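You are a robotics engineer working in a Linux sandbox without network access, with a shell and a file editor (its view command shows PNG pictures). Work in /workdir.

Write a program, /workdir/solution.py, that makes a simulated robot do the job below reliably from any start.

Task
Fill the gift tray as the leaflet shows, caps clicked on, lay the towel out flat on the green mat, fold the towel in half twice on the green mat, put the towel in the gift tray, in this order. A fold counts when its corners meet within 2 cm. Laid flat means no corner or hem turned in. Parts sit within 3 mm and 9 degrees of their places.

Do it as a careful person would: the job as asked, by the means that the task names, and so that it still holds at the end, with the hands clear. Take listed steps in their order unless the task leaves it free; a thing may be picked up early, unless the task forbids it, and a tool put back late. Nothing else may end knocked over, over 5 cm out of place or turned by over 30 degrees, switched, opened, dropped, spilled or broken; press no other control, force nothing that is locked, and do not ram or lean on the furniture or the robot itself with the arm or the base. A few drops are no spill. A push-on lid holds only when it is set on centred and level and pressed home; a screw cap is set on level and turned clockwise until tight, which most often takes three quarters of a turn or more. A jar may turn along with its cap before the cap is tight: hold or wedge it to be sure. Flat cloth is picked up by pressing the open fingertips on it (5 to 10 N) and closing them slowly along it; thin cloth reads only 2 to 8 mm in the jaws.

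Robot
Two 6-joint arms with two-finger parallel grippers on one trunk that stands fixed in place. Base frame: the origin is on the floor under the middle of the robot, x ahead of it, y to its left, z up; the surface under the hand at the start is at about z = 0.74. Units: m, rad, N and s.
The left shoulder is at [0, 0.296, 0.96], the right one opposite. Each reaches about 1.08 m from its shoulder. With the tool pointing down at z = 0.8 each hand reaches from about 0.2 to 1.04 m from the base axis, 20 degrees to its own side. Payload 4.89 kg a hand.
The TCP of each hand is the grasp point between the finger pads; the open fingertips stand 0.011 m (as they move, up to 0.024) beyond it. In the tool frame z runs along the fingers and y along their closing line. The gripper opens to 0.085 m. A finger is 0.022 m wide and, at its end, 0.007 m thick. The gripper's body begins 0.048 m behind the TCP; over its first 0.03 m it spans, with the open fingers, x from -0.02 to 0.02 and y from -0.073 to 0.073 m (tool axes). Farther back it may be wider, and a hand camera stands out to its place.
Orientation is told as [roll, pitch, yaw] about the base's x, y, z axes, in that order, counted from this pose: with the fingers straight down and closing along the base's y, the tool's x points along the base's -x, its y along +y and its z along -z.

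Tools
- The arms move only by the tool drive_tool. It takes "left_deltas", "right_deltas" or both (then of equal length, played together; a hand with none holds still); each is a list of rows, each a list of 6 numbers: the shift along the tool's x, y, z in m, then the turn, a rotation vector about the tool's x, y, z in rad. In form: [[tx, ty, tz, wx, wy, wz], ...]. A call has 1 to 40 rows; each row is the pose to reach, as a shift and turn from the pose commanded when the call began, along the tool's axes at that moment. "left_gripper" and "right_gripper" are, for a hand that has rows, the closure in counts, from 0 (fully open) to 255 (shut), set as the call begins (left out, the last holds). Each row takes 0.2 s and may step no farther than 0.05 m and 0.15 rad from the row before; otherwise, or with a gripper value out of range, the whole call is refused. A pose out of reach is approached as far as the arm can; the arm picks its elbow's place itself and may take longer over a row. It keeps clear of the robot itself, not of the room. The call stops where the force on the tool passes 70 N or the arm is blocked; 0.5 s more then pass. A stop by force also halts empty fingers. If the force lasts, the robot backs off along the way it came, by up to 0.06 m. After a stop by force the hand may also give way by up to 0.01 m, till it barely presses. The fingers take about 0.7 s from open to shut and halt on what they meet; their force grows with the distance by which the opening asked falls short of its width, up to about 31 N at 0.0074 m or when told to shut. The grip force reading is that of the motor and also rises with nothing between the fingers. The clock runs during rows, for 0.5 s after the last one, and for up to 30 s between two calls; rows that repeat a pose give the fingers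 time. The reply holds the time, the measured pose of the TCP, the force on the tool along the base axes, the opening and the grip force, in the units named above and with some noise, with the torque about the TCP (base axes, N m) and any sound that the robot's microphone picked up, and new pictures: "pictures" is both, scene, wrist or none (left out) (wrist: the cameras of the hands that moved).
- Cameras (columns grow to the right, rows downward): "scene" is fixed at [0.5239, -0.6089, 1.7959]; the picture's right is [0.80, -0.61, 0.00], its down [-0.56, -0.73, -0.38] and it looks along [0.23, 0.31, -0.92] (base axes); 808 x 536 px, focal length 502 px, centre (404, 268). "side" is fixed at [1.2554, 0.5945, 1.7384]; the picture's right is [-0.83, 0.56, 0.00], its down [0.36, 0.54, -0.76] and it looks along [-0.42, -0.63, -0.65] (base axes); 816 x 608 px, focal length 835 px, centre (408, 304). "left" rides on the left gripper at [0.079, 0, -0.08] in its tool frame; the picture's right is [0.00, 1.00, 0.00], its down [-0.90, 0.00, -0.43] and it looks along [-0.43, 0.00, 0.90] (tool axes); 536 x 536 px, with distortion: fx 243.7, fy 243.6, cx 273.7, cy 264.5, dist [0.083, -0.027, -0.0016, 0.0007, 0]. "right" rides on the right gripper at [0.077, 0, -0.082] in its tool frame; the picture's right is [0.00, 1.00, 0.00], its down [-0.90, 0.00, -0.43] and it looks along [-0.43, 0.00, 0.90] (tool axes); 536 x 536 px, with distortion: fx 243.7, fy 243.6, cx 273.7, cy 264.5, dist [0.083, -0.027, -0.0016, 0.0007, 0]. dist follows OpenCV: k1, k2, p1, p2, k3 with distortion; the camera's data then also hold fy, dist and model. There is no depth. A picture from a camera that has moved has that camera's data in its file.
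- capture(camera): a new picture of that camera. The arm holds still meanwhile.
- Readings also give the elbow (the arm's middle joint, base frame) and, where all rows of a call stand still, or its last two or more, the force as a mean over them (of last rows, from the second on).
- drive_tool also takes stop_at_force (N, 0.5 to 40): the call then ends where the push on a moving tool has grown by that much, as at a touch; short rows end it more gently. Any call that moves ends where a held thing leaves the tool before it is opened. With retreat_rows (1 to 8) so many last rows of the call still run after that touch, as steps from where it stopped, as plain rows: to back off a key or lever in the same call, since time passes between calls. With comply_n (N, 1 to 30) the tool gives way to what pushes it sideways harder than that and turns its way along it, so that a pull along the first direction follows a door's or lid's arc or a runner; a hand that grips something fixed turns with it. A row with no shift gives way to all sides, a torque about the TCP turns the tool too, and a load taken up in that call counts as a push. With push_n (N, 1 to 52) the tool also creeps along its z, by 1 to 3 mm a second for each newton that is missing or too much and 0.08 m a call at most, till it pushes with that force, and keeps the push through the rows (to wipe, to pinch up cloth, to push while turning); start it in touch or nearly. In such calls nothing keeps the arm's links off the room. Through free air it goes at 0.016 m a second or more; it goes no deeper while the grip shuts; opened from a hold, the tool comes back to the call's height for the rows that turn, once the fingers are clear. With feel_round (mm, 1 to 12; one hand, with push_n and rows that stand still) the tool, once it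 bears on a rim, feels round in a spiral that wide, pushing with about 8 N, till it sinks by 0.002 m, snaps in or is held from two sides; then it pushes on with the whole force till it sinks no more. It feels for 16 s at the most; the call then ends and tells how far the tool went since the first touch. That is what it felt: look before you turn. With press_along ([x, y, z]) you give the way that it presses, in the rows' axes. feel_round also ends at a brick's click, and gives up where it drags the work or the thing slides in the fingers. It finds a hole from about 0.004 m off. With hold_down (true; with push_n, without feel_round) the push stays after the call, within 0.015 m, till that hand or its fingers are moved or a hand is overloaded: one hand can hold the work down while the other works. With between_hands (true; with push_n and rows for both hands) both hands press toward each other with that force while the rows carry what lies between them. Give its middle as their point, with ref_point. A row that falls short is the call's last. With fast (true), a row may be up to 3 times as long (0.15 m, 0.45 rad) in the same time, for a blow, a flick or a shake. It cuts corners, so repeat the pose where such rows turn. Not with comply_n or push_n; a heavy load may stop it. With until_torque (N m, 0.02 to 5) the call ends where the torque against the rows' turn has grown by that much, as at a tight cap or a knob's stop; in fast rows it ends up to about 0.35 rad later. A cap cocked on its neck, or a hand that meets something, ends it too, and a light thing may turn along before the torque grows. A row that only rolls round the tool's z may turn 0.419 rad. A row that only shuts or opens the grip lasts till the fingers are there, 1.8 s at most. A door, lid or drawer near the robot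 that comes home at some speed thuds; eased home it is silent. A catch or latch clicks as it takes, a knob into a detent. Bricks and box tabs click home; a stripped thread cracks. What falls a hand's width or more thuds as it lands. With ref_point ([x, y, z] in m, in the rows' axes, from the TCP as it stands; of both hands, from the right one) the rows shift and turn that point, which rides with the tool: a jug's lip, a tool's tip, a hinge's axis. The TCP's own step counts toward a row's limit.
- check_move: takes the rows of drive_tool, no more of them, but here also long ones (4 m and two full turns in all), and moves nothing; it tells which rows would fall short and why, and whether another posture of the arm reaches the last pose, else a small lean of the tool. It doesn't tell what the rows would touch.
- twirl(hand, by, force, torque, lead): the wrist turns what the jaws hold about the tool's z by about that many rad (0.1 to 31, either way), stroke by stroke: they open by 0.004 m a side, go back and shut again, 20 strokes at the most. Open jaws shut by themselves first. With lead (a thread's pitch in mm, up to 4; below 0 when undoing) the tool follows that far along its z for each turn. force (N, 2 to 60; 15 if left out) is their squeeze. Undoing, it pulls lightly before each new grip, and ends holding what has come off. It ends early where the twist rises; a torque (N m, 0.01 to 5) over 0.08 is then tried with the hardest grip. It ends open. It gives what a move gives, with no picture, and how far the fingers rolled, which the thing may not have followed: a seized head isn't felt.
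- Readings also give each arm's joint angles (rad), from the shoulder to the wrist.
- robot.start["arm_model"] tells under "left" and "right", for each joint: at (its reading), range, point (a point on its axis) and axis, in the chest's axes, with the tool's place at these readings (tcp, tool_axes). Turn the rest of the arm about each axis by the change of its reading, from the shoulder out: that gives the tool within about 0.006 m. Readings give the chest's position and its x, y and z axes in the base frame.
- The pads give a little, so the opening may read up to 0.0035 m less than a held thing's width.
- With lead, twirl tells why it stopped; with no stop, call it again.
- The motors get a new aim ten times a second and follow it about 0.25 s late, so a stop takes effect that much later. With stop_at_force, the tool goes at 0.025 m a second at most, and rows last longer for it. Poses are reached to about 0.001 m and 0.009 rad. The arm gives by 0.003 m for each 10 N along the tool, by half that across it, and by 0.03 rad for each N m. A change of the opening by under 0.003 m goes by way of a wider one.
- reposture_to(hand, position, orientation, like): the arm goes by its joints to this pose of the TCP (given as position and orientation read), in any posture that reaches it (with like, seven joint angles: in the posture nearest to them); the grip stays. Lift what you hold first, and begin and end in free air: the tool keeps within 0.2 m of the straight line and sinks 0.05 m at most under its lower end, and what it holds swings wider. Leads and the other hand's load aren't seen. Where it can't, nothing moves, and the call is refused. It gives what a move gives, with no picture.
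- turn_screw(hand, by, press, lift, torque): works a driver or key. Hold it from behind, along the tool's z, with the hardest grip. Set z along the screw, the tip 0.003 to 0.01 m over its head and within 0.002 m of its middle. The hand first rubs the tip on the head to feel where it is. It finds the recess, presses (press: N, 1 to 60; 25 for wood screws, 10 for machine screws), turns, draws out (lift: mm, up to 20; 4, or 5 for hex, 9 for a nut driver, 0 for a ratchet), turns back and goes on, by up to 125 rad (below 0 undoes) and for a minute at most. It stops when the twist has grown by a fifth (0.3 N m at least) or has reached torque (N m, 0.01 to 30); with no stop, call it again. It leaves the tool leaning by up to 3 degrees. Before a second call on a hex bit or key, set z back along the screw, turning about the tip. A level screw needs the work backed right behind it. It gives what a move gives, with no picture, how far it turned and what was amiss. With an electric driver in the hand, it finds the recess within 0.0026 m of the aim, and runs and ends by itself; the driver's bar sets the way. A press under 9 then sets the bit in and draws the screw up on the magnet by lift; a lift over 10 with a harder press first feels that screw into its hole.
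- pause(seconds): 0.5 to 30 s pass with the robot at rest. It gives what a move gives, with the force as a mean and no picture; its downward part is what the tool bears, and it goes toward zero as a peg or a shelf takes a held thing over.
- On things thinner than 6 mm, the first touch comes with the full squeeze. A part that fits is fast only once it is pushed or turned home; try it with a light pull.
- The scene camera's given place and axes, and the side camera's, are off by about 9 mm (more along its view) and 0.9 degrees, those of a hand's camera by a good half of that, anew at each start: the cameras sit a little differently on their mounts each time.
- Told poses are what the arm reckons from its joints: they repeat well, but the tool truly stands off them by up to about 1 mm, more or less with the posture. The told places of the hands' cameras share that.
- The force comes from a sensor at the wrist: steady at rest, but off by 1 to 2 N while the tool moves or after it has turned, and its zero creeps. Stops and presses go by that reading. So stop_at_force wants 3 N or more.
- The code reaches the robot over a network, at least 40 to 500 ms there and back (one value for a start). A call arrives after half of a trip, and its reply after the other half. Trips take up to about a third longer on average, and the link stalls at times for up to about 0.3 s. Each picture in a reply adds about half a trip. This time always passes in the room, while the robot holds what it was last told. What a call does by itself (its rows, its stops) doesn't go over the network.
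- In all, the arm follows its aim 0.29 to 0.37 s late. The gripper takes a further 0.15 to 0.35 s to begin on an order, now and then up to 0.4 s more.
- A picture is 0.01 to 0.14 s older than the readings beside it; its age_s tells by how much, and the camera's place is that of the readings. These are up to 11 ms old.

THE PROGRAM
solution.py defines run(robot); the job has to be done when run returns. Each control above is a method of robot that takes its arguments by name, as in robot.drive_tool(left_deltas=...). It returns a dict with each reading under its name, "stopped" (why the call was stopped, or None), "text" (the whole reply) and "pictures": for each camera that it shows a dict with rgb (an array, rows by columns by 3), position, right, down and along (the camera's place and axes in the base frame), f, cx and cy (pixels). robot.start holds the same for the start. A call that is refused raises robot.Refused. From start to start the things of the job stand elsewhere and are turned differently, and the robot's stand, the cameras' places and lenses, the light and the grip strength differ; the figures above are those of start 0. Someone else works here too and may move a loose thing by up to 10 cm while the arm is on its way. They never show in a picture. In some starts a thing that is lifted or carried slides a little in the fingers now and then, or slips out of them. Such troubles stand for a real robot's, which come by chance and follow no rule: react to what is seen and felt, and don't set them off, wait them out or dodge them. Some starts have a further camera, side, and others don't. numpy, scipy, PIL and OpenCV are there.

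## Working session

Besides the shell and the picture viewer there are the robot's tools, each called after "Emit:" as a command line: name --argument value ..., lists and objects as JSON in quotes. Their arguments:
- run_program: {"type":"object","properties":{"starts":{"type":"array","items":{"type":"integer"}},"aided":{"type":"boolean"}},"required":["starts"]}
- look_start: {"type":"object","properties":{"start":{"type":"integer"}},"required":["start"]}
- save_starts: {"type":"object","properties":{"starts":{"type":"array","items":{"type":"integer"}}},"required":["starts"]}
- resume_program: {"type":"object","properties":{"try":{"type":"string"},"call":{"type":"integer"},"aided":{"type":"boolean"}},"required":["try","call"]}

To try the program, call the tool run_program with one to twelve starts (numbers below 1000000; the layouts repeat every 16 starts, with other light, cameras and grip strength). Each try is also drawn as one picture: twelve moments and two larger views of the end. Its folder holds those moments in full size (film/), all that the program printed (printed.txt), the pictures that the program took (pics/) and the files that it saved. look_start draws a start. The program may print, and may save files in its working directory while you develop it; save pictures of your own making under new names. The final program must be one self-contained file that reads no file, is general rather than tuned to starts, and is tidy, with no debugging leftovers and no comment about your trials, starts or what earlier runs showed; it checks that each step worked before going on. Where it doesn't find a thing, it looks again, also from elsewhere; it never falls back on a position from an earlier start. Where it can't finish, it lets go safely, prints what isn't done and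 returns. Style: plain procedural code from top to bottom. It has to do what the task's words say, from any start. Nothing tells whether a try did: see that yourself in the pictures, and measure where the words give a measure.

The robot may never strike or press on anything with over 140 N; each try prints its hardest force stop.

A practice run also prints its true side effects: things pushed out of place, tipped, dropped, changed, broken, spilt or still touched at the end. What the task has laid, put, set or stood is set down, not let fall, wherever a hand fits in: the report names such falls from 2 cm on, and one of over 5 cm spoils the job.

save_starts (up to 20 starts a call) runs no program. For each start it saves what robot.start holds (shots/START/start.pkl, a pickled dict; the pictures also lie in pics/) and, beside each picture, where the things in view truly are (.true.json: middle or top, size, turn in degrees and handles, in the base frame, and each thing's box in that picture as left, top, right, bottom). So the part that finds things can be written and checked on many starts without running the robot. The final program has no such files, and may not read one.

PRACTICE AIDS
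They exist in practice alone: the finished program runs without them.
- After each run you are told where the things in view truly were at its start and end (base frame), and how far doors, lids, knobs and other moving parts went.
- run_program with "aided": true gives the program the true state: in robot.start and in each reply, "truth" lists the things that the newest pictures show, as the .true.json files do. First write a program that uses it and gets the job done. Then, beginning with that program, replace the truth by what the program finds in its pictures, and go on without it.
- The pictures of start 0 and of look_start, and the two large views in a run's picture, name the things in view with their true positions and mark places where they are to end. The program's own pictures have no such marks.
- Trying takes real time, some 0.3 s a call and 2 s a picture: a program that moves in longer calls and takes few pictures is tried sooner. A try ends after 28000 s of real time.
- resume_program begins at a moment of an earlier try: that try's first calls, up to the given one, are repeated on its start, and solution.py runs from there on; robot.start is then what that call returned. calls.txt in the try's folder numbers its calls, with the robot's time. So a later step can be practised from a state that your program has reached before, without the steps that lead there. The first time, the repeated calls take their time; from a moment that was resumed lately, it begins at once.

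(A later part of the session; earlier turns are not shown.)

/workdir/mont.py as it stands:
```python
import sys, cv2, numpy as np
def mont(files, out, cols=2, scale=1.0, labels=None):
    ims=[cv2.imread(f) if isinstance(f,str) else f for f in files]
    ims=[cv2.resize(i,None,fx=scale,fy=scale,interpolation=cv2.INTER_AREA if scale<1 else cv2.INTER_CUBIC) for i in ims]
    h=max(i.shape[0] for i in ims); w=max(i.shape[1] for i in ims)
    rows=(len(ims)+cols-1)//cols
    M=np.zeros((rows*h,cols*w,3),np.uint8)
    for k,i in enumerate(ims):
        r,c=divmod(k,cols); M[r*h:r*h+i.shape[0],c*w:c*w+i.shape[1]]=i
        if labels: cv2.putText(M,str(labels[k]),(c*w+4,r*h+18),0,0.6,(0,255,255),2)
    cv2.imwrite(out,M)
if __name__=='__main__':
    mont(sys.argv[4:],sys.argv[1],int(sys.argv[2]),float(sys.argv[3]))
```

Emit:
run_program --starts '[0,2,4,9]' --aided true

```text
start 0: the program ran to its end; ended at 158 s after 48 calls; force stops 0; side effects: none; picture: runs/009_start0/film.png
truly, at the start (base frame, m): cork insert middle [0.847, -0.646, 0.767], turned 107.0 degrees; mist bottle middle [0.756, -0.546, 0.791], turned 159.0 degrees; balm tin middle [0.651, -0.702, 0.756], turned 46.0 degrees; gift case middle [1.01, -0.596, 0.749], turned -92.0 degrees; gift card middle [0.654, -0.639, 0.777], turned -176.0 degrees; mist cap middle [0.584, -0.561, 0.751], turned -78.0 degrees; balm lid middle [0.684, -0.562, 0.757], turned 59.0 degrees; towel middle [0.761, -0.026, 0.76], its own corners [[0.688, -0.082, 0.77], [0.635, -0.018, 0.743], [0.684, -0.01, 0.757], [0.85, -0.112, 0.75]], 28% lying open; green mat top [0.775, -0.04, 0.74], turned 90.0 degrees; gift tray top [0.753, -0.395, 0.746], turned -90.0 degrees; gift tray middle [0.785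, -0.395, 0.752], turned -90.0 degrees; gift board middle [0.799, -0.595, 0.75], turned -176.0 degrees
truly, at the end (base frame, m): cork insert middle [0.847, -0.646, 0.767], turned 107.0 degrees; mist bottle middle [0.756, -0.546, 0.791], turned 159.0 degrees; balm tin middle [0.651, -0.702, 0.756], turned 46.0 degrees; gift case middle [1.01, -0.596, 0.749], turned -92.0 degrees; gift card middle [0.654, -0.639, 0.777], turned -176.0 degrees; mist cap middle [0.584, -0.561, 0.751], turned -78.0 degrees; balm lid middle [0.684, -0.562, 0.757], turned 59.0 degrees; towel middle [0.858, -0.043, 0.753], its own corners [[0.782, -0.146, 0.776], [0.883, -0.216, 0.743], [0.932, -0.024, 0.744], [0.892, 0.184, 0.743]], 37% lying open; green mat top [0.775, -0.04, 0.74], turned 90.0 degrees; gift tray top [0.753, -0.395, 0.746], turned -90.0 degrees; gift leaflet middle [1.079, -0.253, 0.873], turned -90.0 degrees

start 2: the program ran to its end; ended at 149 s after 49 calls; force stops 0; side effects: none; picture: runs/009_start2/film.png
truly, at the start (base frame, m): cork insert middle [0.85, -0.686, 0.767], turned -180.0 degrees; mist bottle middle [0.678, -0.644, 0.791], turned -76.0 degrees; balm tin middle [0.79, -0.623, 0.767], turned 26.0 degrees; gift case middle [0.97, -0.621, 0.755], turned 176.0 degrees; gift card middle [0.637, -0.685, 0.777], turned -180.0 degrees; mist cap middle [0.613, -0.74, 0.751], turned 151.0 degrees; balm lid middle [0.728, -0.783, 0.746], turned 163.0 degrees; towel middle [0.742, -0.054, 0.761], its own corners [[0.653, -0.069, 0.771], [0.639, 0.015, 0.743], [0.703, 0.036, 0.782], [0.768, -0.171, 0.752]], 26% lying open; green mat top [0.775, -0.09, 0.74], turned 90.0 degrees; gift tray top [0.753, -0.445, 0.746], turned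 -90.0 degrees; gift board middle [0.785, -0.65, 0.75], turned -180.0 degrees
truly, at the end (base frame, m): cork insert middle [0.85, -0.686, 0.767], turned -180.0 degrees; mist bottle middle [0.678, -0.644, 0.791], turned -76.0 degrees; balm tin middle [0.79, -0.623, 0.767], turned 26.0 degrees; gift case middle [0.97, -0.621, 0.755], turned 176.0 degrees; gift card middle [0.637, -0.685, 0.777], turned -180.0 degrees; mist cap middle [0.613, -0.74, 0.751], turned 151.0 degrees; balm lid middle [0.728, -0.783, 0.746], turned 163.0 degrees; towel middle [0.765, -0.092, 0.745], its own corners [[0.619, 0.092, 0.754], [0.854, 0.057, 0.745], [0.884, -0.297, 0.743], [0.615, -0.278, 0.743]], 89% lying open; green mat top [0.775, -0.09, 0.74], turned 90.0 degrees; gift tray top [0.753, -0.445, 0.746], turned -90.0 degrees

start 4: the program ran to its end; ended at 161 s after 49 calls; force stops 0; side effects: none; picture: runs/009_start4/film.png
truly, at the start (base frame, m): cork insert middle [0.773, -0.73, 0.756], turned -167.0 degrees; mist bottle middle [1.022, -0.528, 0.78], turned 139.0 degrees; balm tin middle [1.025, -0.635, 0.756], turned 166.0 degrees; gift case middle [0.95, -0.643, 0.76], turned 103.0 degrees; gift card middle [0.687, -0.635, 0.777], turned -180.0 degrees; mist cap middle [0.633, -0.587, 0.753], turned -98.0 degrees; balm lid middle [0.82, -0.616, 0.757], turned 121.0 degrees; towel middle [0.832, 0.036, 0.761], its own corners [[0.734, -0.079, 0.744], [0.711, 0.072, 0.743], [0.769, 0.104, 0.781], [0.9, -0.063, 0.743]], 29% lying open; green mat top [0.825, -0.04, 0.74], turned 90.0 degrees; gift tray top [0.803, -0.395, 0.746], turned -90.0 degrees
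truly, at the end (base frame, m): cork insert middle [0.773, -0.73, 0.756], turned -167.0 degrees; mist bottle middle [1.022, -0.528, 0.78], turned 139.0 degrees; balm tin middle [1.025, -0.635, 0.756], turned 166.0 degrees; gift case middle [0.95, -0.643, 0.76], turned 103.0 degrees; gift card middle [0.687, -0.635, 0.777], turned -180.0 degrees; mist cap middle [0.633, -0.587, 0.753], turned -98.0 degrees; balm lid middle [0.82, -0.616, 0.757], turned 121.0 degrees; towel middle [0.743, 0.023, 0.751], its own corners [[0.783, 0.24, 0.749], [0.705, 0.151, 0.743], [0.711, -0.227, 0.749], [0.836, -0.011, 0.743]], 40% lying open; green mat top [0.825, -0.04, 0.74], turned 90.0 degrees; gift tray top [0.803, -0.395, 0.746], turned -90.0 degrees

start 9: the program ran to its end; ended at 164 s after 49 calls; force stops 0; side effects: none; picture: runs/009_start9/film.png
truly, at the start (base frame, m): cork insert middle [0.856, -0.736, 0.762], turned -150.0 degrees; mist bottle middle [0.671, -0.598, 0.791], turned -3.0 degrees; balm tin middle [0.617, -0.568, 0.767], turned 59.0 degrees; gift case middle [0.987, -0.568, 0.749], turned 160.0 degrees; gift card middle [0.637, -0.635, 0.777], turned -180.0 degrees; mist cap middle [0.59, -0.638, 0.753], turned -82.0 degrees; balm lid middle [0.702, -0.754, 0.746], turned 153.0 degrees; towel middle [0.815, -0.017, 0.76], its own corners [[0.709, -0.053, 0.757], [0.699, 0.033, 0.743], [0.747, 0.031, 0.752], [0.891, -0.101, 0.746]], 26% lying open; green mat top [0.775, -0.04, 0.74], turned 90.0 degrees; gift tray top [0.753, -0.395, 0.746], turned -90.0 degrees; gift board middle [0.785, -0.6, 0.75], turned -180.0 degrees
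truly, at the end (base frame, m): cork insert middle [0.856, -0.736, 0.762], turned -150.0 degrees; mist bottle middle [0.671, -0.598, 0.791], turned -3.0 degrees; balm tin middle [0.617, -0.568, 0.767], turned 59.0 degrees; gift case middle [0.987, -0.568, 0.749], turned 160.0 degrees; gift card middle [0.637, -0.635, 0.777], turned -180.0 degrees; mist cap middle [0.59, -0.638, 0.753], turned -82.0 degrees; balm lid middle [0.702, -0.754, 0.746], turned 153.0 degrees; towel middle [0.749, -0.013, 0.745], its own corners [[0.882, -0.2, 0.746], [0.614, -0.193, 0.744], [0.628, 0.039, 0.749], [0.899, 0.075, 0.751]], 76% lying open; green mat top [0.775, -0.04, 0.74], turned 90.0 degrees; gift tray top [0.753, -0.395, 0.746], turned -90.0 degrees; gift leaflet middle [1.082, -0.249, 0.873], turned -90.0 degrees
```

```bash
cd /workdir; R=$(ls runs | tail -1 | cut -c1-3); python3 tops.py "runs/${R}_*/k*towel.pkl" 5 0.9; grep -hE "trailing|mover|flat|SLIP|True|False" runs/${R}_start*/log.txt | cut -c1-120
```

```text
   trailing [ 0.708 -0.109  0.743] 0.381 1.59
   mover left [0.3, 0.95]
SLIP the towel left the fingers
   flat? [0.1579 0.4526] [0.0371 0.0851 0.0842 0.0145] 0.498
False
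   trailing [ 0.753 -0.229  0.743] 0.451 1.57
   mover left [0.53, 0.85]
   flat? [0.288 0.403] [0.0363 0.0107 0.0175 0.0221] 1.164
False
   trailing [ 0.791 -0.196  0.743] 0.468 1.4
   mover left [0.73, 0.8]
   flat? [0.1533 0.4689] [0.016  0.0871 0.0145 0.0987] 0.518
False
   trailing [ 0.726 -0.098  0.743] 0.37 1.5
   mover right [0.81, 0.64]
   flat? [0.2909 0.3448] [0.0116 0.0279 0.0112 0.0223] 1.007
False
```

View /workdir/v/a.png

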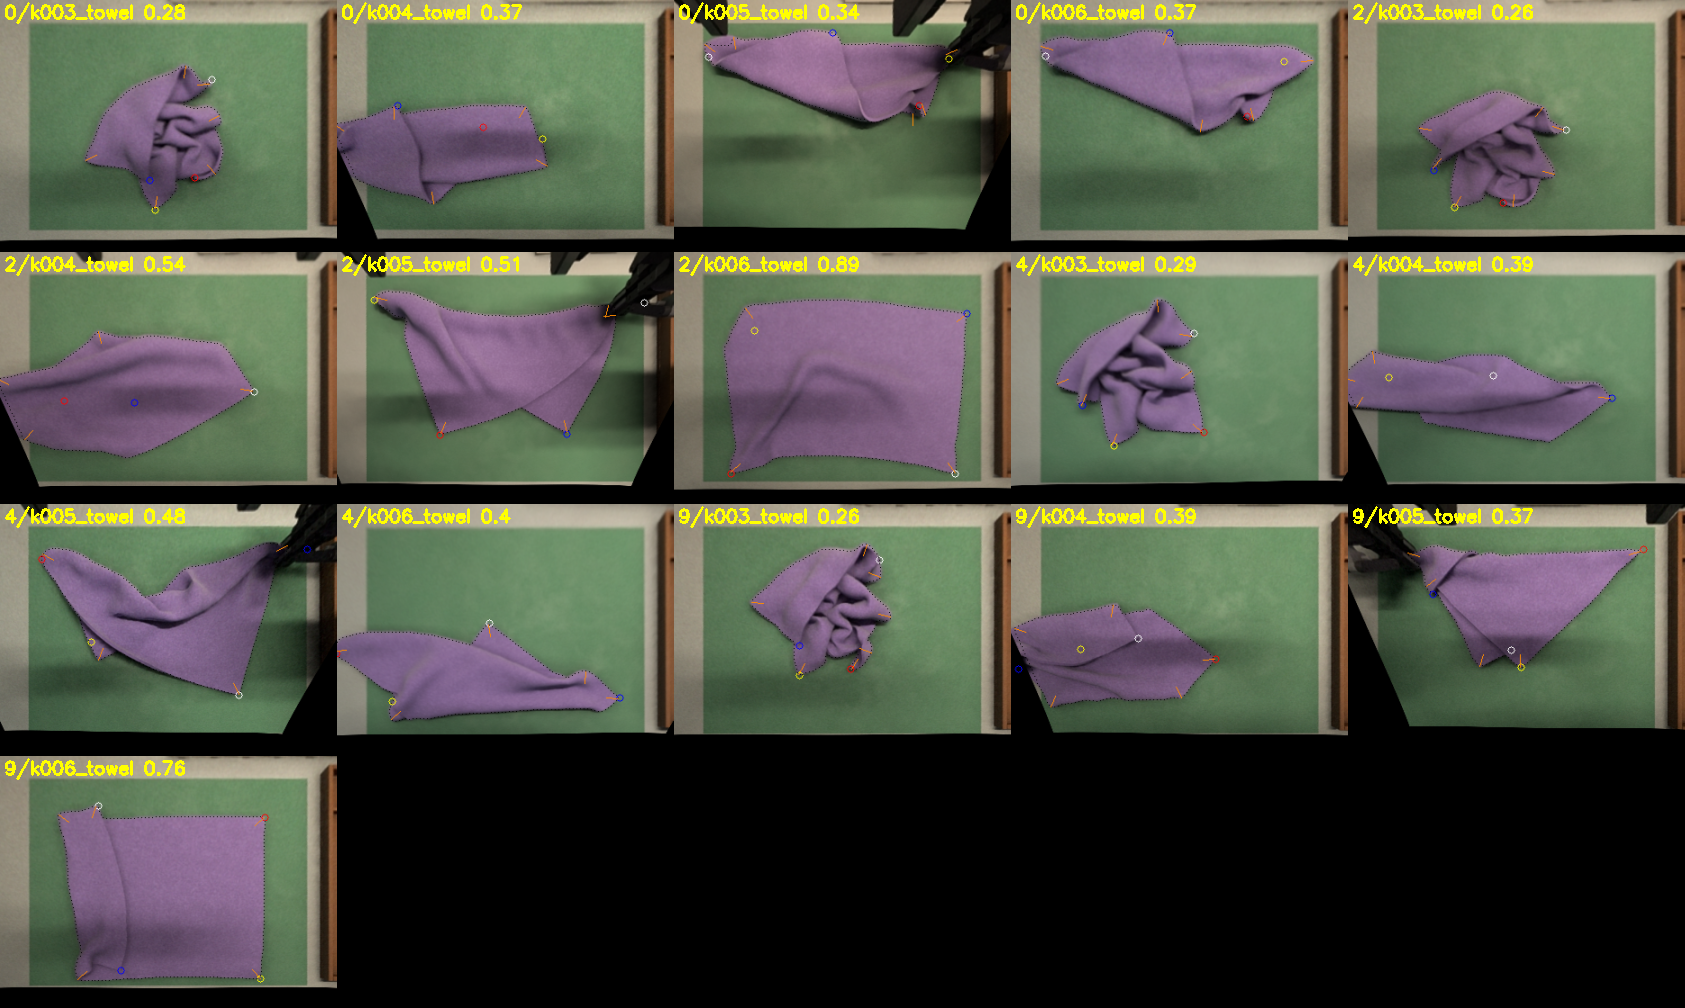

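```bash
cd /workdir
for s in 0 2 4 9; do grep -E "pinched" runs/009_start$s/log.txt | cut -c1-90; echo; done; grep -E "carried" runs/009_start2/log.txt | sed 's/F=\[[^]]*\]//g' | cut -c1-150
```

```text
[pinched] t=84.2 real=153 stop= | l [0.8403, -0.0626, 0.772] o=0.0112 F=[-0.3, 2.0, 5.9] 
[pinched] t=113.5 real=290 stop= | r [0.7286, -0.0786, 0.7686] o=0.0084 F=[-0.8, 1.5, 7.2]
[pinched] t=142.0 real=455 stop= | l [0.7631, -0.1431, 0.8329] o=0.0 F=[-0.3, -0.7, -0.2] 

[pinched] t=74.0 real=134 stop= | l [0.6705, -0.0063, 0.7647] o=0.0056 F=[0.3, 2.4, 8.1] 
[pinched] t=101.8 real=251 stop= | r [0.7603, -0.1943, 0.7675] o=0.0044 F=[0.2, 1.1, 7.0] 
[pinched] t=129.1 real=382 stop= | l [0.7147, 0.0031, 0.7673] o=0.0064 F=[0.4, -0.7, 7.2] 

[pinched] t=80.0 real=139 stop= | l [0.7583, -0.0507, 0.767] o=0.0063 F=[0.1, -0.1, 6.6] 
[pinched] t=111.7 real=261 stop= | r [0.7909, -0.1578, 0.7665] o=0.0084 F=[-1.9, 0.0, 7.2]
[pinched] t=138.3 real=380 stop= | l [0.8092, 0.0655, 0.7715] o=0.0091 F=[1.3, -2.8, 7.2] 

[pinched] t=82.7 real=148 stop= | l [0.8204, 0.0765, 0.7669] o=0.0125 F=[1.8, 0.1, 7.3] 
[pinched] t=113.0 real=282 stop= | r [0.7237, -0.0637, 0.7673] o=0.0048 F=[1.1, 0.8, 6.0] 
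[pinched] t=141.8 real=425 stop= | r [0.7492, -0.0429, 0.7716] o=0.0048 F=[1.4, 2.0, 7.0] 

[carried] t=76.4 real=146 stop= | l [0.6685, -0.006, 0.7994] o=0.0056  | r [0.4197, -0.5994, 1.0594] o=0.0852  
[carried] t=82.5 real=176 stop= | l [0.7312, -0.2661, 1.2302] o=0.0056  | r [0.4196, -0.5995, 1.0594] o=0.0852  
[carried] t=88.7 real=201 stop= | l [0.7449, 0.2209, 0.7888] o=0.0056  | r [0.4197, -0.5993, 1.0595] o=0.0852  
[carried] t=104.2 real=264 stop= | l [0.7448, 0.2207, 0.7889] o=0.0056  | r [0.7598, -0.195, 0.7993] o=0.0044  
[carried] t=111.6 real=300 stop= | l [0.8849, 0.0885, 0.774] o=0.0056  | r [0.885, -0.2672, 0.7751] o=0.0044  
[carried] t=131.5 real=395 stop= | l [0.714, 0.0034, 0.7999] o=0.0064  | r [0.8845, -0.2671, 0.7758] o=0.0044  
[carried] t=139.2 real=431 stop= | l [0.6502, 0.0644, 0.7692] o=0.006  | r [0.6495, -0.243, 0.7713] o=0.0044  
```

```bash
cd /workdir; ls; cat build.sh; wc -l src/*.py
```

```text
__pycache__
build.sh
ld.py
mont.py
pics
runs
shots
solution.py
src
start0
tops.py
v
#!/bin/sh
cd /workdir/src; cat "$@" > ../solution.py; python3 -m py_compile ../solution.py; date
  235 src/camera.py
   36 src/dev.py
   44 src/e1.py
   16 src/e2.py
   16 src/e3.py
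  199 src/motion.py
  210 src/towel.py
  756 total
```

```bash
cd /workdir; cat src/motion.py src/camera.py
```

```text
import math

import cv2
import numpy as np
from scipy import ndimage, optimize, spatial
from scipy.spatial.transform import Rotation

# ---------------------------------------------------------------- geometry

TABLE = 0.74
UP = np.array([0.0, 0.0, 1.0])
TOOL_DOWN = np.diag([-1.0, 1.0, -1.0])
HANDS = ("left", "right")
CAMERA_PLACE = np.array([0.078, 0.0, -0.081])
MAT_SIZE = np.array([0.35, 0.47])

state = {}


class GiveUp(Exception):
    """A step could not be finished."""


def vec(*values):
    return np.array(values, float)


def unit(v):
    return np.asarray(v, float) / (np.linalg.norm(v) + 1e-12)


def norm(v):
    return float(np.linalg.norm(v))


def wrap(angle, period=2 * math.pi):
    return (angle + period / 2) % period - period / 2


def heading(angle):
    return vec(math.cos(angle), math.sin(angle), 0.0)


def bearing(v):
    return math.atan2(v[1], v[0])


def at_height(point, z):
    return vec(point[0], point[1], z)


def turn(rotation_vector):
    return Rotation.from_rotvec(rotation_vector).as_matrix()


def turn_between(a, b):
    """Rotation vector, in base axes, that takes the axes a to the axes b."""
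    return Rotation.from_matrix(b @ a.T).as_rotvec()


def hand_axes(yaw=0.0, lean=0.0):
    """Tool axes with a level closing line; a positive lean points the fingers away from the camera's side."""
    return turn(UP * yaw) @ turn([0.0, -lean, 0.0]) @ TOOL_DOWN


def tip_length(opening):
    """How far the fingertips stand beyond the TCP; they swing on an arc as they close."""
    return float(np.interp(opening, [0.0, 0.009, 0.025, 0.045, 0.065, 0.085],
                           [0.0238, 0.0241, 0.0236, 0.0214, 0.0175, 0.0108]))


def counts(opening):
    return int(np.clip(round(255 * (1 - opening / 0.085)), 0, 255))


# ---------------------------------------------------------------- what the arms can reach

def arm_posture(hand, point, axes):
    """Heading of the arm, spare length of the arm, angle of the last joint and place of the first wrist joint."""
    side = 1.0 if hand == "left" else -1.0
    shoulder = vec(0.06, 0.42 * side, 0.96)
    wrist = point - 0.242 * axes[:, 2] - shoulder
    direction = bearing(wrist) + side * math.asin(min(1.0, 0.134 / norm(wrist[:2])))
    across = heading(direction + math.pi / 2)
    link = unit(np.cross(axes[:, 2], across))
    first_wrist = wrist - 0.1 * link
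    first_wrist -= across * (first_wrist @ across)
    roll = math.atan2(link @ axes[:, 1], -link @ axes[:, 0])
    return direction, 0.817 - norm(first_wrist), roll, first_wrist + shoulder


def in_reach(hand, point, axes, spare=0.008):
    _, length, roll, first_wrist = arm_posture(hand, point, axes)
    return length > spare and abs(roll) < 2.98 and first_wrist[2] > TABLE + 0.11


def tilt_and_yaw(hand, point, axes):
    """Split tool axes into a tilt off the plumb line and a yaw that the last joint can take."""
    swing = np.cross(-UP, axes[:, 2])
    tilt = unit(swing) * math.atan2(norm(swing), -axes[2, 2])
    direction = arm_posture(hand, point, axes)[0]
    return tilt, direction + wrap(bearing(-(turn(-tilt) @ axes)[:, 0]) - direction)


# ---------------------------------------------------------------- moving the arms

def note(reply):
    state["reply"] = reply
    return reply


def reading(hand, name):
    return np.array(state["reply"][hand + "_" + name], float)


def measured(hand):
    return reading(hand, "position"), Rotation.from_euler("xyz", reading(hand, "orientation")).as_matrix() @ TOOL_DOWN


def opening(hand):
    return float(reading(hand, "opening"))


def aim(hand):
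    """The pose that the hand was last told to take."""
    return state["aim"][hand]


def drive(poses, grips=None, **options):
    """Play absolute poses, one per row, as calls of drive_tool; ends early when a call is stopped."""
    length = len(next(iter(poses.values())))
    for first in range(0, length, 40):
        arguments = dict(options)
        for hand, rows in poses.items():
            p0, r0 = aim(hand)
            arguments[hand + "_deltas"] = [
                [float(x) for x in np.r_[r0.T @ (p - p0), r0.T @ turn_between(r0, r)]] for p, r in rows[first:first + 40]]
            if grips and hand in grips:
                arguments[hand + "_gripper"] = grips[hand]
        reply = note(state["robot"].drive_tool(**arguments))
        for hand, rows in poses.items():
            p, r = rows[first:first + 40][-1]
            seen_p, seen_r = measured(hand)
            yielded = reply["stopped"] or "push_n" in options or "comply_n" in options
            lost = norm(seen_p - p) > 0.006 or norm(turn_between(seen_r, r)) > 0.04
            state["aim"][hand] = (seen_p, seen_r) if yielded or lost else (p, r)
        if reply["stopped"]:
            break
    return reply


def travel(paths, step=0.045, turn_step=0.13, rest=0, grips=None, **options):
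    """Go in straight lines through the waypoints of each hand, all hands in step."""
    def coordinates(hand, point, axes):
        point = np.asarray(point, float)
        tilt, yaw = tilt_and_yaw(hand, point, axes)
        return np.r_[point, tilt, yaw]

    def pose(c):
        return c[:3], turn(c[3:6]) @ hand_axes(c[6])

    rows = {hand: [] for hand in paths}
    here = {hand: coordinates(hand, *aim(hand)) for hand in paths}
    for goals in zip(*paths.values()):
        legs = {hand: coordinates(hand, *goal) - here[hand] for hand, goal in zip(paths, goals)}
        count = int(max(max(norm(leg[:3]) / step, norm(leg[3:]) / turn_step) for leg in legs.values())) + 1
        for hand, leg in legs.items():
            rows[hand] += [pose(here[hand] + leg * k / count) for k in range(1, count + 1)]
            here[hand] = here[hand] + leg
    return drive({hand: rows[hand] + rows[hand][-1:] * rest for hand in paths}, grips, **options)


def move(hand, point, axes=None, grip=None, **options):
    axes = aim(hand)[1] if axes is None else axes
    return travel({hand: [(point, axes)]}, grips=None if grip is None else {hand: grip}, **options)


def shift(hand, offset, **options):
    return move(hand, aim(hand)[0] + offset, **options)


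def set_grip(hand, grip, rows=5, **options):
    return drive({hand: [aim(hand)] * rows}, {hand: grip}, **options)


def begin(robot):
    state.clear()
    state.update(robot=robot, reply=robot.start, mount={}, flip={})
    state["aim"] = {hand: measured(hand) for hand in HANDS}


def stretched_to(hand, point, axes, spare=0.025):
    """These axes, tilted away from the shoulder just as far as the arm needs to get to the point."""
    across = heading(arm_posture(hand, point, axes)[0] + math.pi / 2)
    for tilt in np.arange(0.0, 1.2, 0.04):
        tilted = turn(-across * tilt) @ axes
        if arm_posture(hand, point, tilted)[1] > spare:
            break
    return tilted


# ---------------------------------------------------------------- cameras

def make_view(picture, hand=None):
    """A picture with its camera; a hand camera is corrected by the measured error of its mount."""
    axes = np.column_stack([picture["right"], picture["down"], picture["along"]]).astype(float)
    u, _, vt = np.linalg.svd(axes)
    view = {"rgb": np.asarray(picture["rgb"]), "hand": hand,
            "told": (np.array(picture["position"], float), u @ vt),
            "focal": vec(picture["f"], picture.get("fy", picture["f"])), "centre": vec(picture["cx"], picture["cy"]),
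            "dist": np.array(picture.get("dist", np.zeros(5)), float)}
    if hand:
        view["tool"], view["opening"] = measured(hand), opening(hand)
    return mounted(view, state.get("mount", {}).get(hand, np.zeros(6)))


def mounted(view, error):
    place, axes = view["told"]
    return dict(view, place=place + axes @ error[:3], axes=axes @ turn(error[3:6]))


def project(view, points):
    local = (np.asarray(points, float) - view["place"]) @ view["axes"]
    depth = np.maximum(local[..., 2], 1e-3)
    x, y = np.clip(local[..., 0] / depth, -1.6, 1.6), np.clip(local[..., 1] / depth, -1.6, 1.6)
    k1, k2, p1, p2, k3 = view["dist"]
    r2 = x * x + y * y
    capped = np.minimum(r2, 2.6)
    radial = 1 + capped * (k1 + capped * (k2 + capped * k3))
    bent = np.stack([x * radial + 2 * p1 * x * y + p2 * (r2 + 2 * x * x),
                     y * radial + p1 * (r2 + 2 * y * y) + 2 * p2 * x * y], axis=-1)
    return bent * view["focal"] + view["centre"]


def rays(view, pixels):
    matrix = np.array([[view["focal"][0], 0, view["centre"][0]], [0, view["focal"][1], view["centre"][1]], [0, 0, 1]])
    flat = cv2.undistortPointsIter(np.asarray(pixels, float).reshape(-1, 1, 2), matrix, view["dist"], None, None,
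                                   (cv2.TERM_CRITERIA_COUNT, 20, 0)).reshape(-1, 2)
    directions = np.column_stack([flat, np.ones(len(flat))]) @ view["axes"].T
    return directions / np.linalg.norm(directions, axis=1, keepdims=True)


def on_plane(view, pixels, z):
    directions = rays(view, pixels)
    return view["place"] + directions * ((z - view["place"][2]) / directions[:, 2])[:, None]


def sample(image, pixels):
    """Bilinear lookup of a two-dimensional array of pixel places."""
    pixels = pixels.astype(np.float32)
    return cv2.remap(image, pixels[..., 0], pixels[..., 1], cv2.INTER_LINEAR, borderMode=cv2.BORDER_CONSTANT)


def plan_grid(middle, half_x, half_y, z, cell):
    """Points of a level grid; rows run along x and columns along y."""
    x, y = np.meshgrid(np.arange(-half_x, half_x, cell), np.arange(-half_y, half_y, cell), indexing="ij")
    return np.stack([x + middle[0], y + middle[1], np.full_like(x, z)], axis=-1)


def look(camera):
    reply = state["robot"].capture(camera=camera)
    return make_view(reply["pictures"][camera], camera if camera in HANDS else None)


def look_from(hand, point, axes, **options):
    reply = move(hand, point, axes, rest=2, pictures="wrist", **options)
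    return make_view(reply["pictures"][hand], hand)


def viewpoint(hand, target, distance, yaw, lean=0.0):
    """A tool pose whose camera has the target in the part of its picture that the fingers leave free."""
    axes = hand_axes(yaw, lean)
    for _ in range(3):
        sight = axes @ unit([-0.1, 0.0, 1.0])
        point = target - sight * distance - axes @ CAMERA_PLACE
        axes = stretched_to(hand, point, axes)
    return point, axes


def gripper_boxes(width):
    """The gripper as boxes (lowest corner, highest corner) in tool axes, for a given opening."""
    inner, tip = width / 2, tip_length(width)
    knuckle = 0.06 + 0.013 * width / 0.085
    boxes = [((-0.02, -0.04, -0.08), (0.02, 0.04, -0.048)), ((-0.04, -0.04, -0.15), (0.04, 0.04, -0.072))]
    finger = [((-0.011, inner, tip - 0.038), (0.011, inner + 0.0075, tip)),
              ((-0.008, inner, tip - 0.038), (0.008, inner + 0.014, tip - 0.02)),
              ((-0.014, inner, tip - 0.054), (0.014, inner + 0.031, tip - 0.038)),
              ((-0.02, min(inner, 0.02), -0.08), (0.02, (inner + 0.031 + knuckle) / 2, tip - 0.05)),
              ((-0.014, 0.02, -0.1), (0.014, knuckle, -0.048))]
    for low, high in finger:
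        boxes += [(low, high), ((low[0], -high[1], low[2]), (high[0], -low[1], high[2]))]
    return [(np.array(low), np.array(high)) for low, high in boxes]


def box_points(low, high, spacing):
    grids = [np.linspace(a, b, int((b - a) / spacing) + 2) for a, b in zip(low, high)]
    points = np.stack(np.meshgrid(*grids, indexing="ij"), axis=-1).reshape(-1, 3)
    return points[((points == low) | (points == high)).any(axis=1)]


def free_pixels(view, margin=5):
    """Where the picture shows the room and not the camera's own gripper."""
    free = np.ones(view["rgb"].shape[:2], np.uint8)
    if view["hand"]:
        point, axes = view["tool"]
        for low, high in gripper_boxes(view["opening"]):
            points = box_points(low, high, 0.01) @ axes.T + point
            points = points[(points - view["place"]) @ view["axes"][:, 2] > 0.01]
            cv2.fillConvexPoly(free, cv2.convexHull(project(view, points).round().astype(np.int32)), 0)
    free[:2], free[-2:], free[:, :2], free[:, -2:] = 0, 0, 0, 0
    return cv2.erode(free, cv2.getStructuringElement(cv2.MORPH_ELLIPSE, (2 * margin + 1, 2 * margin + 1)))


def colour_ratios(rgb, blur=1.0):
    """Logarithms of red over green and of blue over green, which shade leaves as they are."""
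    logs = np.log(cv2.GaussianBlur(rgb.astype(np.float32), (0, 0), blur) + 6)
    return logs[..., 0] - logs[..., 1], logs[..., 2] - logs[..., 1]


def largest_patch(mask):
    count, labels, stats, _ = cv2.connectedComponentsWithStats(mask.astype(np.uint8), connectivity=4)
    return labels == 1 + np.argmax(stats[1:, cv2.CC_STAT_AREA]) if count > 1 else np.zeros(mask.shape, bool)


def find_edges(view, image, free, points, tangents, reach, signed=False):
    """Seek the clearest step in the image across each piece of a model edge.

    Returns the pixels found, the normals that were searched along and the strength of each step.
    With signed, only steps down toward the right of the tangent, as seen from above, count.
    """
    pixels = project(view, points)
    along = project(view, points + tangents * 0.001) - pixels
    along /= np.linalg.norm(along, axis=1, keepdims=True) + 1e-9
    normals = np.column_stack([-along[:, 1], along[:, 0]])
    offsets = np.arange(-reach - 1, reach + 1.01, 0.5)
    line = pixels[:, None] + normals[:, None] * offsets[None, :, None]
    profile = sum(sample(image, line + along[:, None] * side) for side in (-1.5, 0.0, 1.5)) / 3
    profile = profile.reshape(len(points), len(offsets), -1)
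    step = profile[:, :-4] - profile[:, 4:]
    step = step[..., 0] if signed else np.linalg.norm(step, axis=2)
    offsets = offsets[2:-2]
    best = np.argmax(step * (1 - 0.3 * (offsets / reach) ** 2), axis=1)
    inner = np.clip(best, 1, len(offsets) - 2)
    before, peak, after = (step[np.arange(len(points)), inner + k] for k in (-1, 0, 1))
    fine = 0.25 * (after - before) / np.maximum(2 * peak - before - after, 1e-6)
    usable = (best == inner) & (np.abs(fine) < 0.75) & sample(free, line).all(axis=1)
    found = pixels + normals * (offsets[inner] + np.clip(fine, -0.75, 0.75))[:, None]
    return found, normals, np.where(usable, peak, 0.0)


def outline(corners, spacing, trim=0.0):
    """Points and tangents along a closed polygon, leaving out a stretch at each corner."""
    points, tangents = [], []
    for a, b in zip(corners, np.roll(corners, -1, axis=0)):
        steps = np.linspace(trim, norm(b - a) - trim, max(2, int(norm(b - a) / spacing)))
        points += [a + unit(b - a) * s for s in steps]
        tangents += [unit(b - a)] * len(steps)
    return np.array(points), np.array(tangents)


def rectangle(middle, half_x, half_y, yaw=0.0):
    """Corners, counter-clockwise from above."""
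    return np.array([middle + heading(yaw) * half_x * i + heading(yaw + math.pi / 2) * half_y * j
                     for i, j in ((1, 1), (-1, 1), (-1, -1), (1, -1))])


# ---------------------------------------------------------------- the mat, and the cameras' mounts measured on it

def park(hand):
    return move(hand, vec(0.42, 0.42 if hand == "left" else -0.6, 1.06), hand_axes())


def rough_mat(view):
    """Middle and yaw of the green mat in one picture, or None."""
    grid = plan_grid((0.8, 0.0), 0.45, 0.7, TABLE, 0.004)
    red, blue = colour_ratios(view["rgb"])
    green = ((red < -0.17) & (blue < -0.15)).astype(np.uint8) * free_pixels(view)
    patch = largest_patch(cv2.morphologyEx(sample(green, project(view, grid)), cv2.MORPH_OPEN, np.ones((3, 3))))
    if patch.sum() < 2000:
        return None
    middle, sides, angle = cv2.minAreaRect(grid[patch][:, :2].astype(np.float32))
    if np.abs(np.sort(sides) - MAT_SIZE).max() > 0.05:
        return None
    return vec(*middle, TABLE), wrap(math.radians(angle), math.pi / 2)


def fit_mount(views, middle, yaw):
    """Fit the error of a camera's mount, and the mat, to the mat's edges in that camera's pictures."""
    images = [cv2.GaussianBlur(v["rgb"].astype(np.float32), (0, 0), 0.8) @ np.float32([-0.5, 1, -0.5]) for v in views]
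    frees = [free_pixels(v, 22) for v in views]
    square, sides = outline(rectangle(np.zeros(3), 1.0, 1.0), 0.025, 0.03)

    def border(x):
        axes = turn(UP * x[9])
        return (square * vec(x[10], x[11], 0) / 2) @ axes.T + x[6:9], sides @ axes.T

    def errors(x):
        points = border(x)[0]
        misses = [np.sum((project(mounted(v, x), points[good]) - found) * normals, axis=1)
                  for v, (good, found, normals) in zip(views, edges)]
        return np.concatenate(misses + [(x - guess) / spread])

    guess = np.r_[np.zeros(6), middle, yaw, MAT_SIZE]
    spread = np.r_[[0.01] * 3, [0.02] * 3, 0.05, 0.05, 0.0005, 0.1, 0.002, 0.002]
    x = guess
    for reach in (36, 16, 7, 3, 3):
        edges = []
        for view, image, free in zip(views, images, frees):
            found, normals, strength = find_edges(mounted(view, x), image, free, *border(x), reach, signed=True)
            good = strength > 5
            edges.append((good, found[good], normals[good]))
        fit = optimize.least_squares(errors, x, x_scale=spread, loss="soft_l1", f_scale=reach / 10)
        x = fit.x
    return x, float(np.median(np.abs(fit.fun))), len(fit.fun)


def calibrate(hand):
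    """Measure how the hand's camera sits on its mount, by looking at the mat from several sides."""
    middle, yaw = state["mat"]
    side = 1.0 if hand == "left" else -1.0
    corner = middle + turn(UP * yaw) @ (vec(-MAT_SIZE[0], side * MAT_SIZE[1], 0) / 2)
    between = (middle + corner) / 2
    plan = [(between, 0.42, 0.0, 0.0), (between, 0.36, 1.3, -0.25), (corner, 0.2, 2.2, 0.0), (corner, 0.22, 0.9, 0.4),
            (corner, 0.2, 0.0, -0.35), (corner, 0.22, -0.9, 0.4), (corner, 0.2, -2.2, 0.0), (between, 0.36, -1.3, -0.25)]
    views = [look_from(hand, *viewpoint(hand, target, distance, angle - 0.3 * side, lean), grip=0)
             for target, distance, angle, lean in plan]
    keep("calib_" + hand, (views, middle, yaw))
    x, miss, count = fit_mount(views, middle, yaw)
    print("calib", hand, x.round(4), miss, count)
    if miss > 0.8 or count < 200:
        return False
    state["mount"][hand] = x[:6]
    state["mat"] = at_height(x[6:9], TABLE), x[9]
    return True
```

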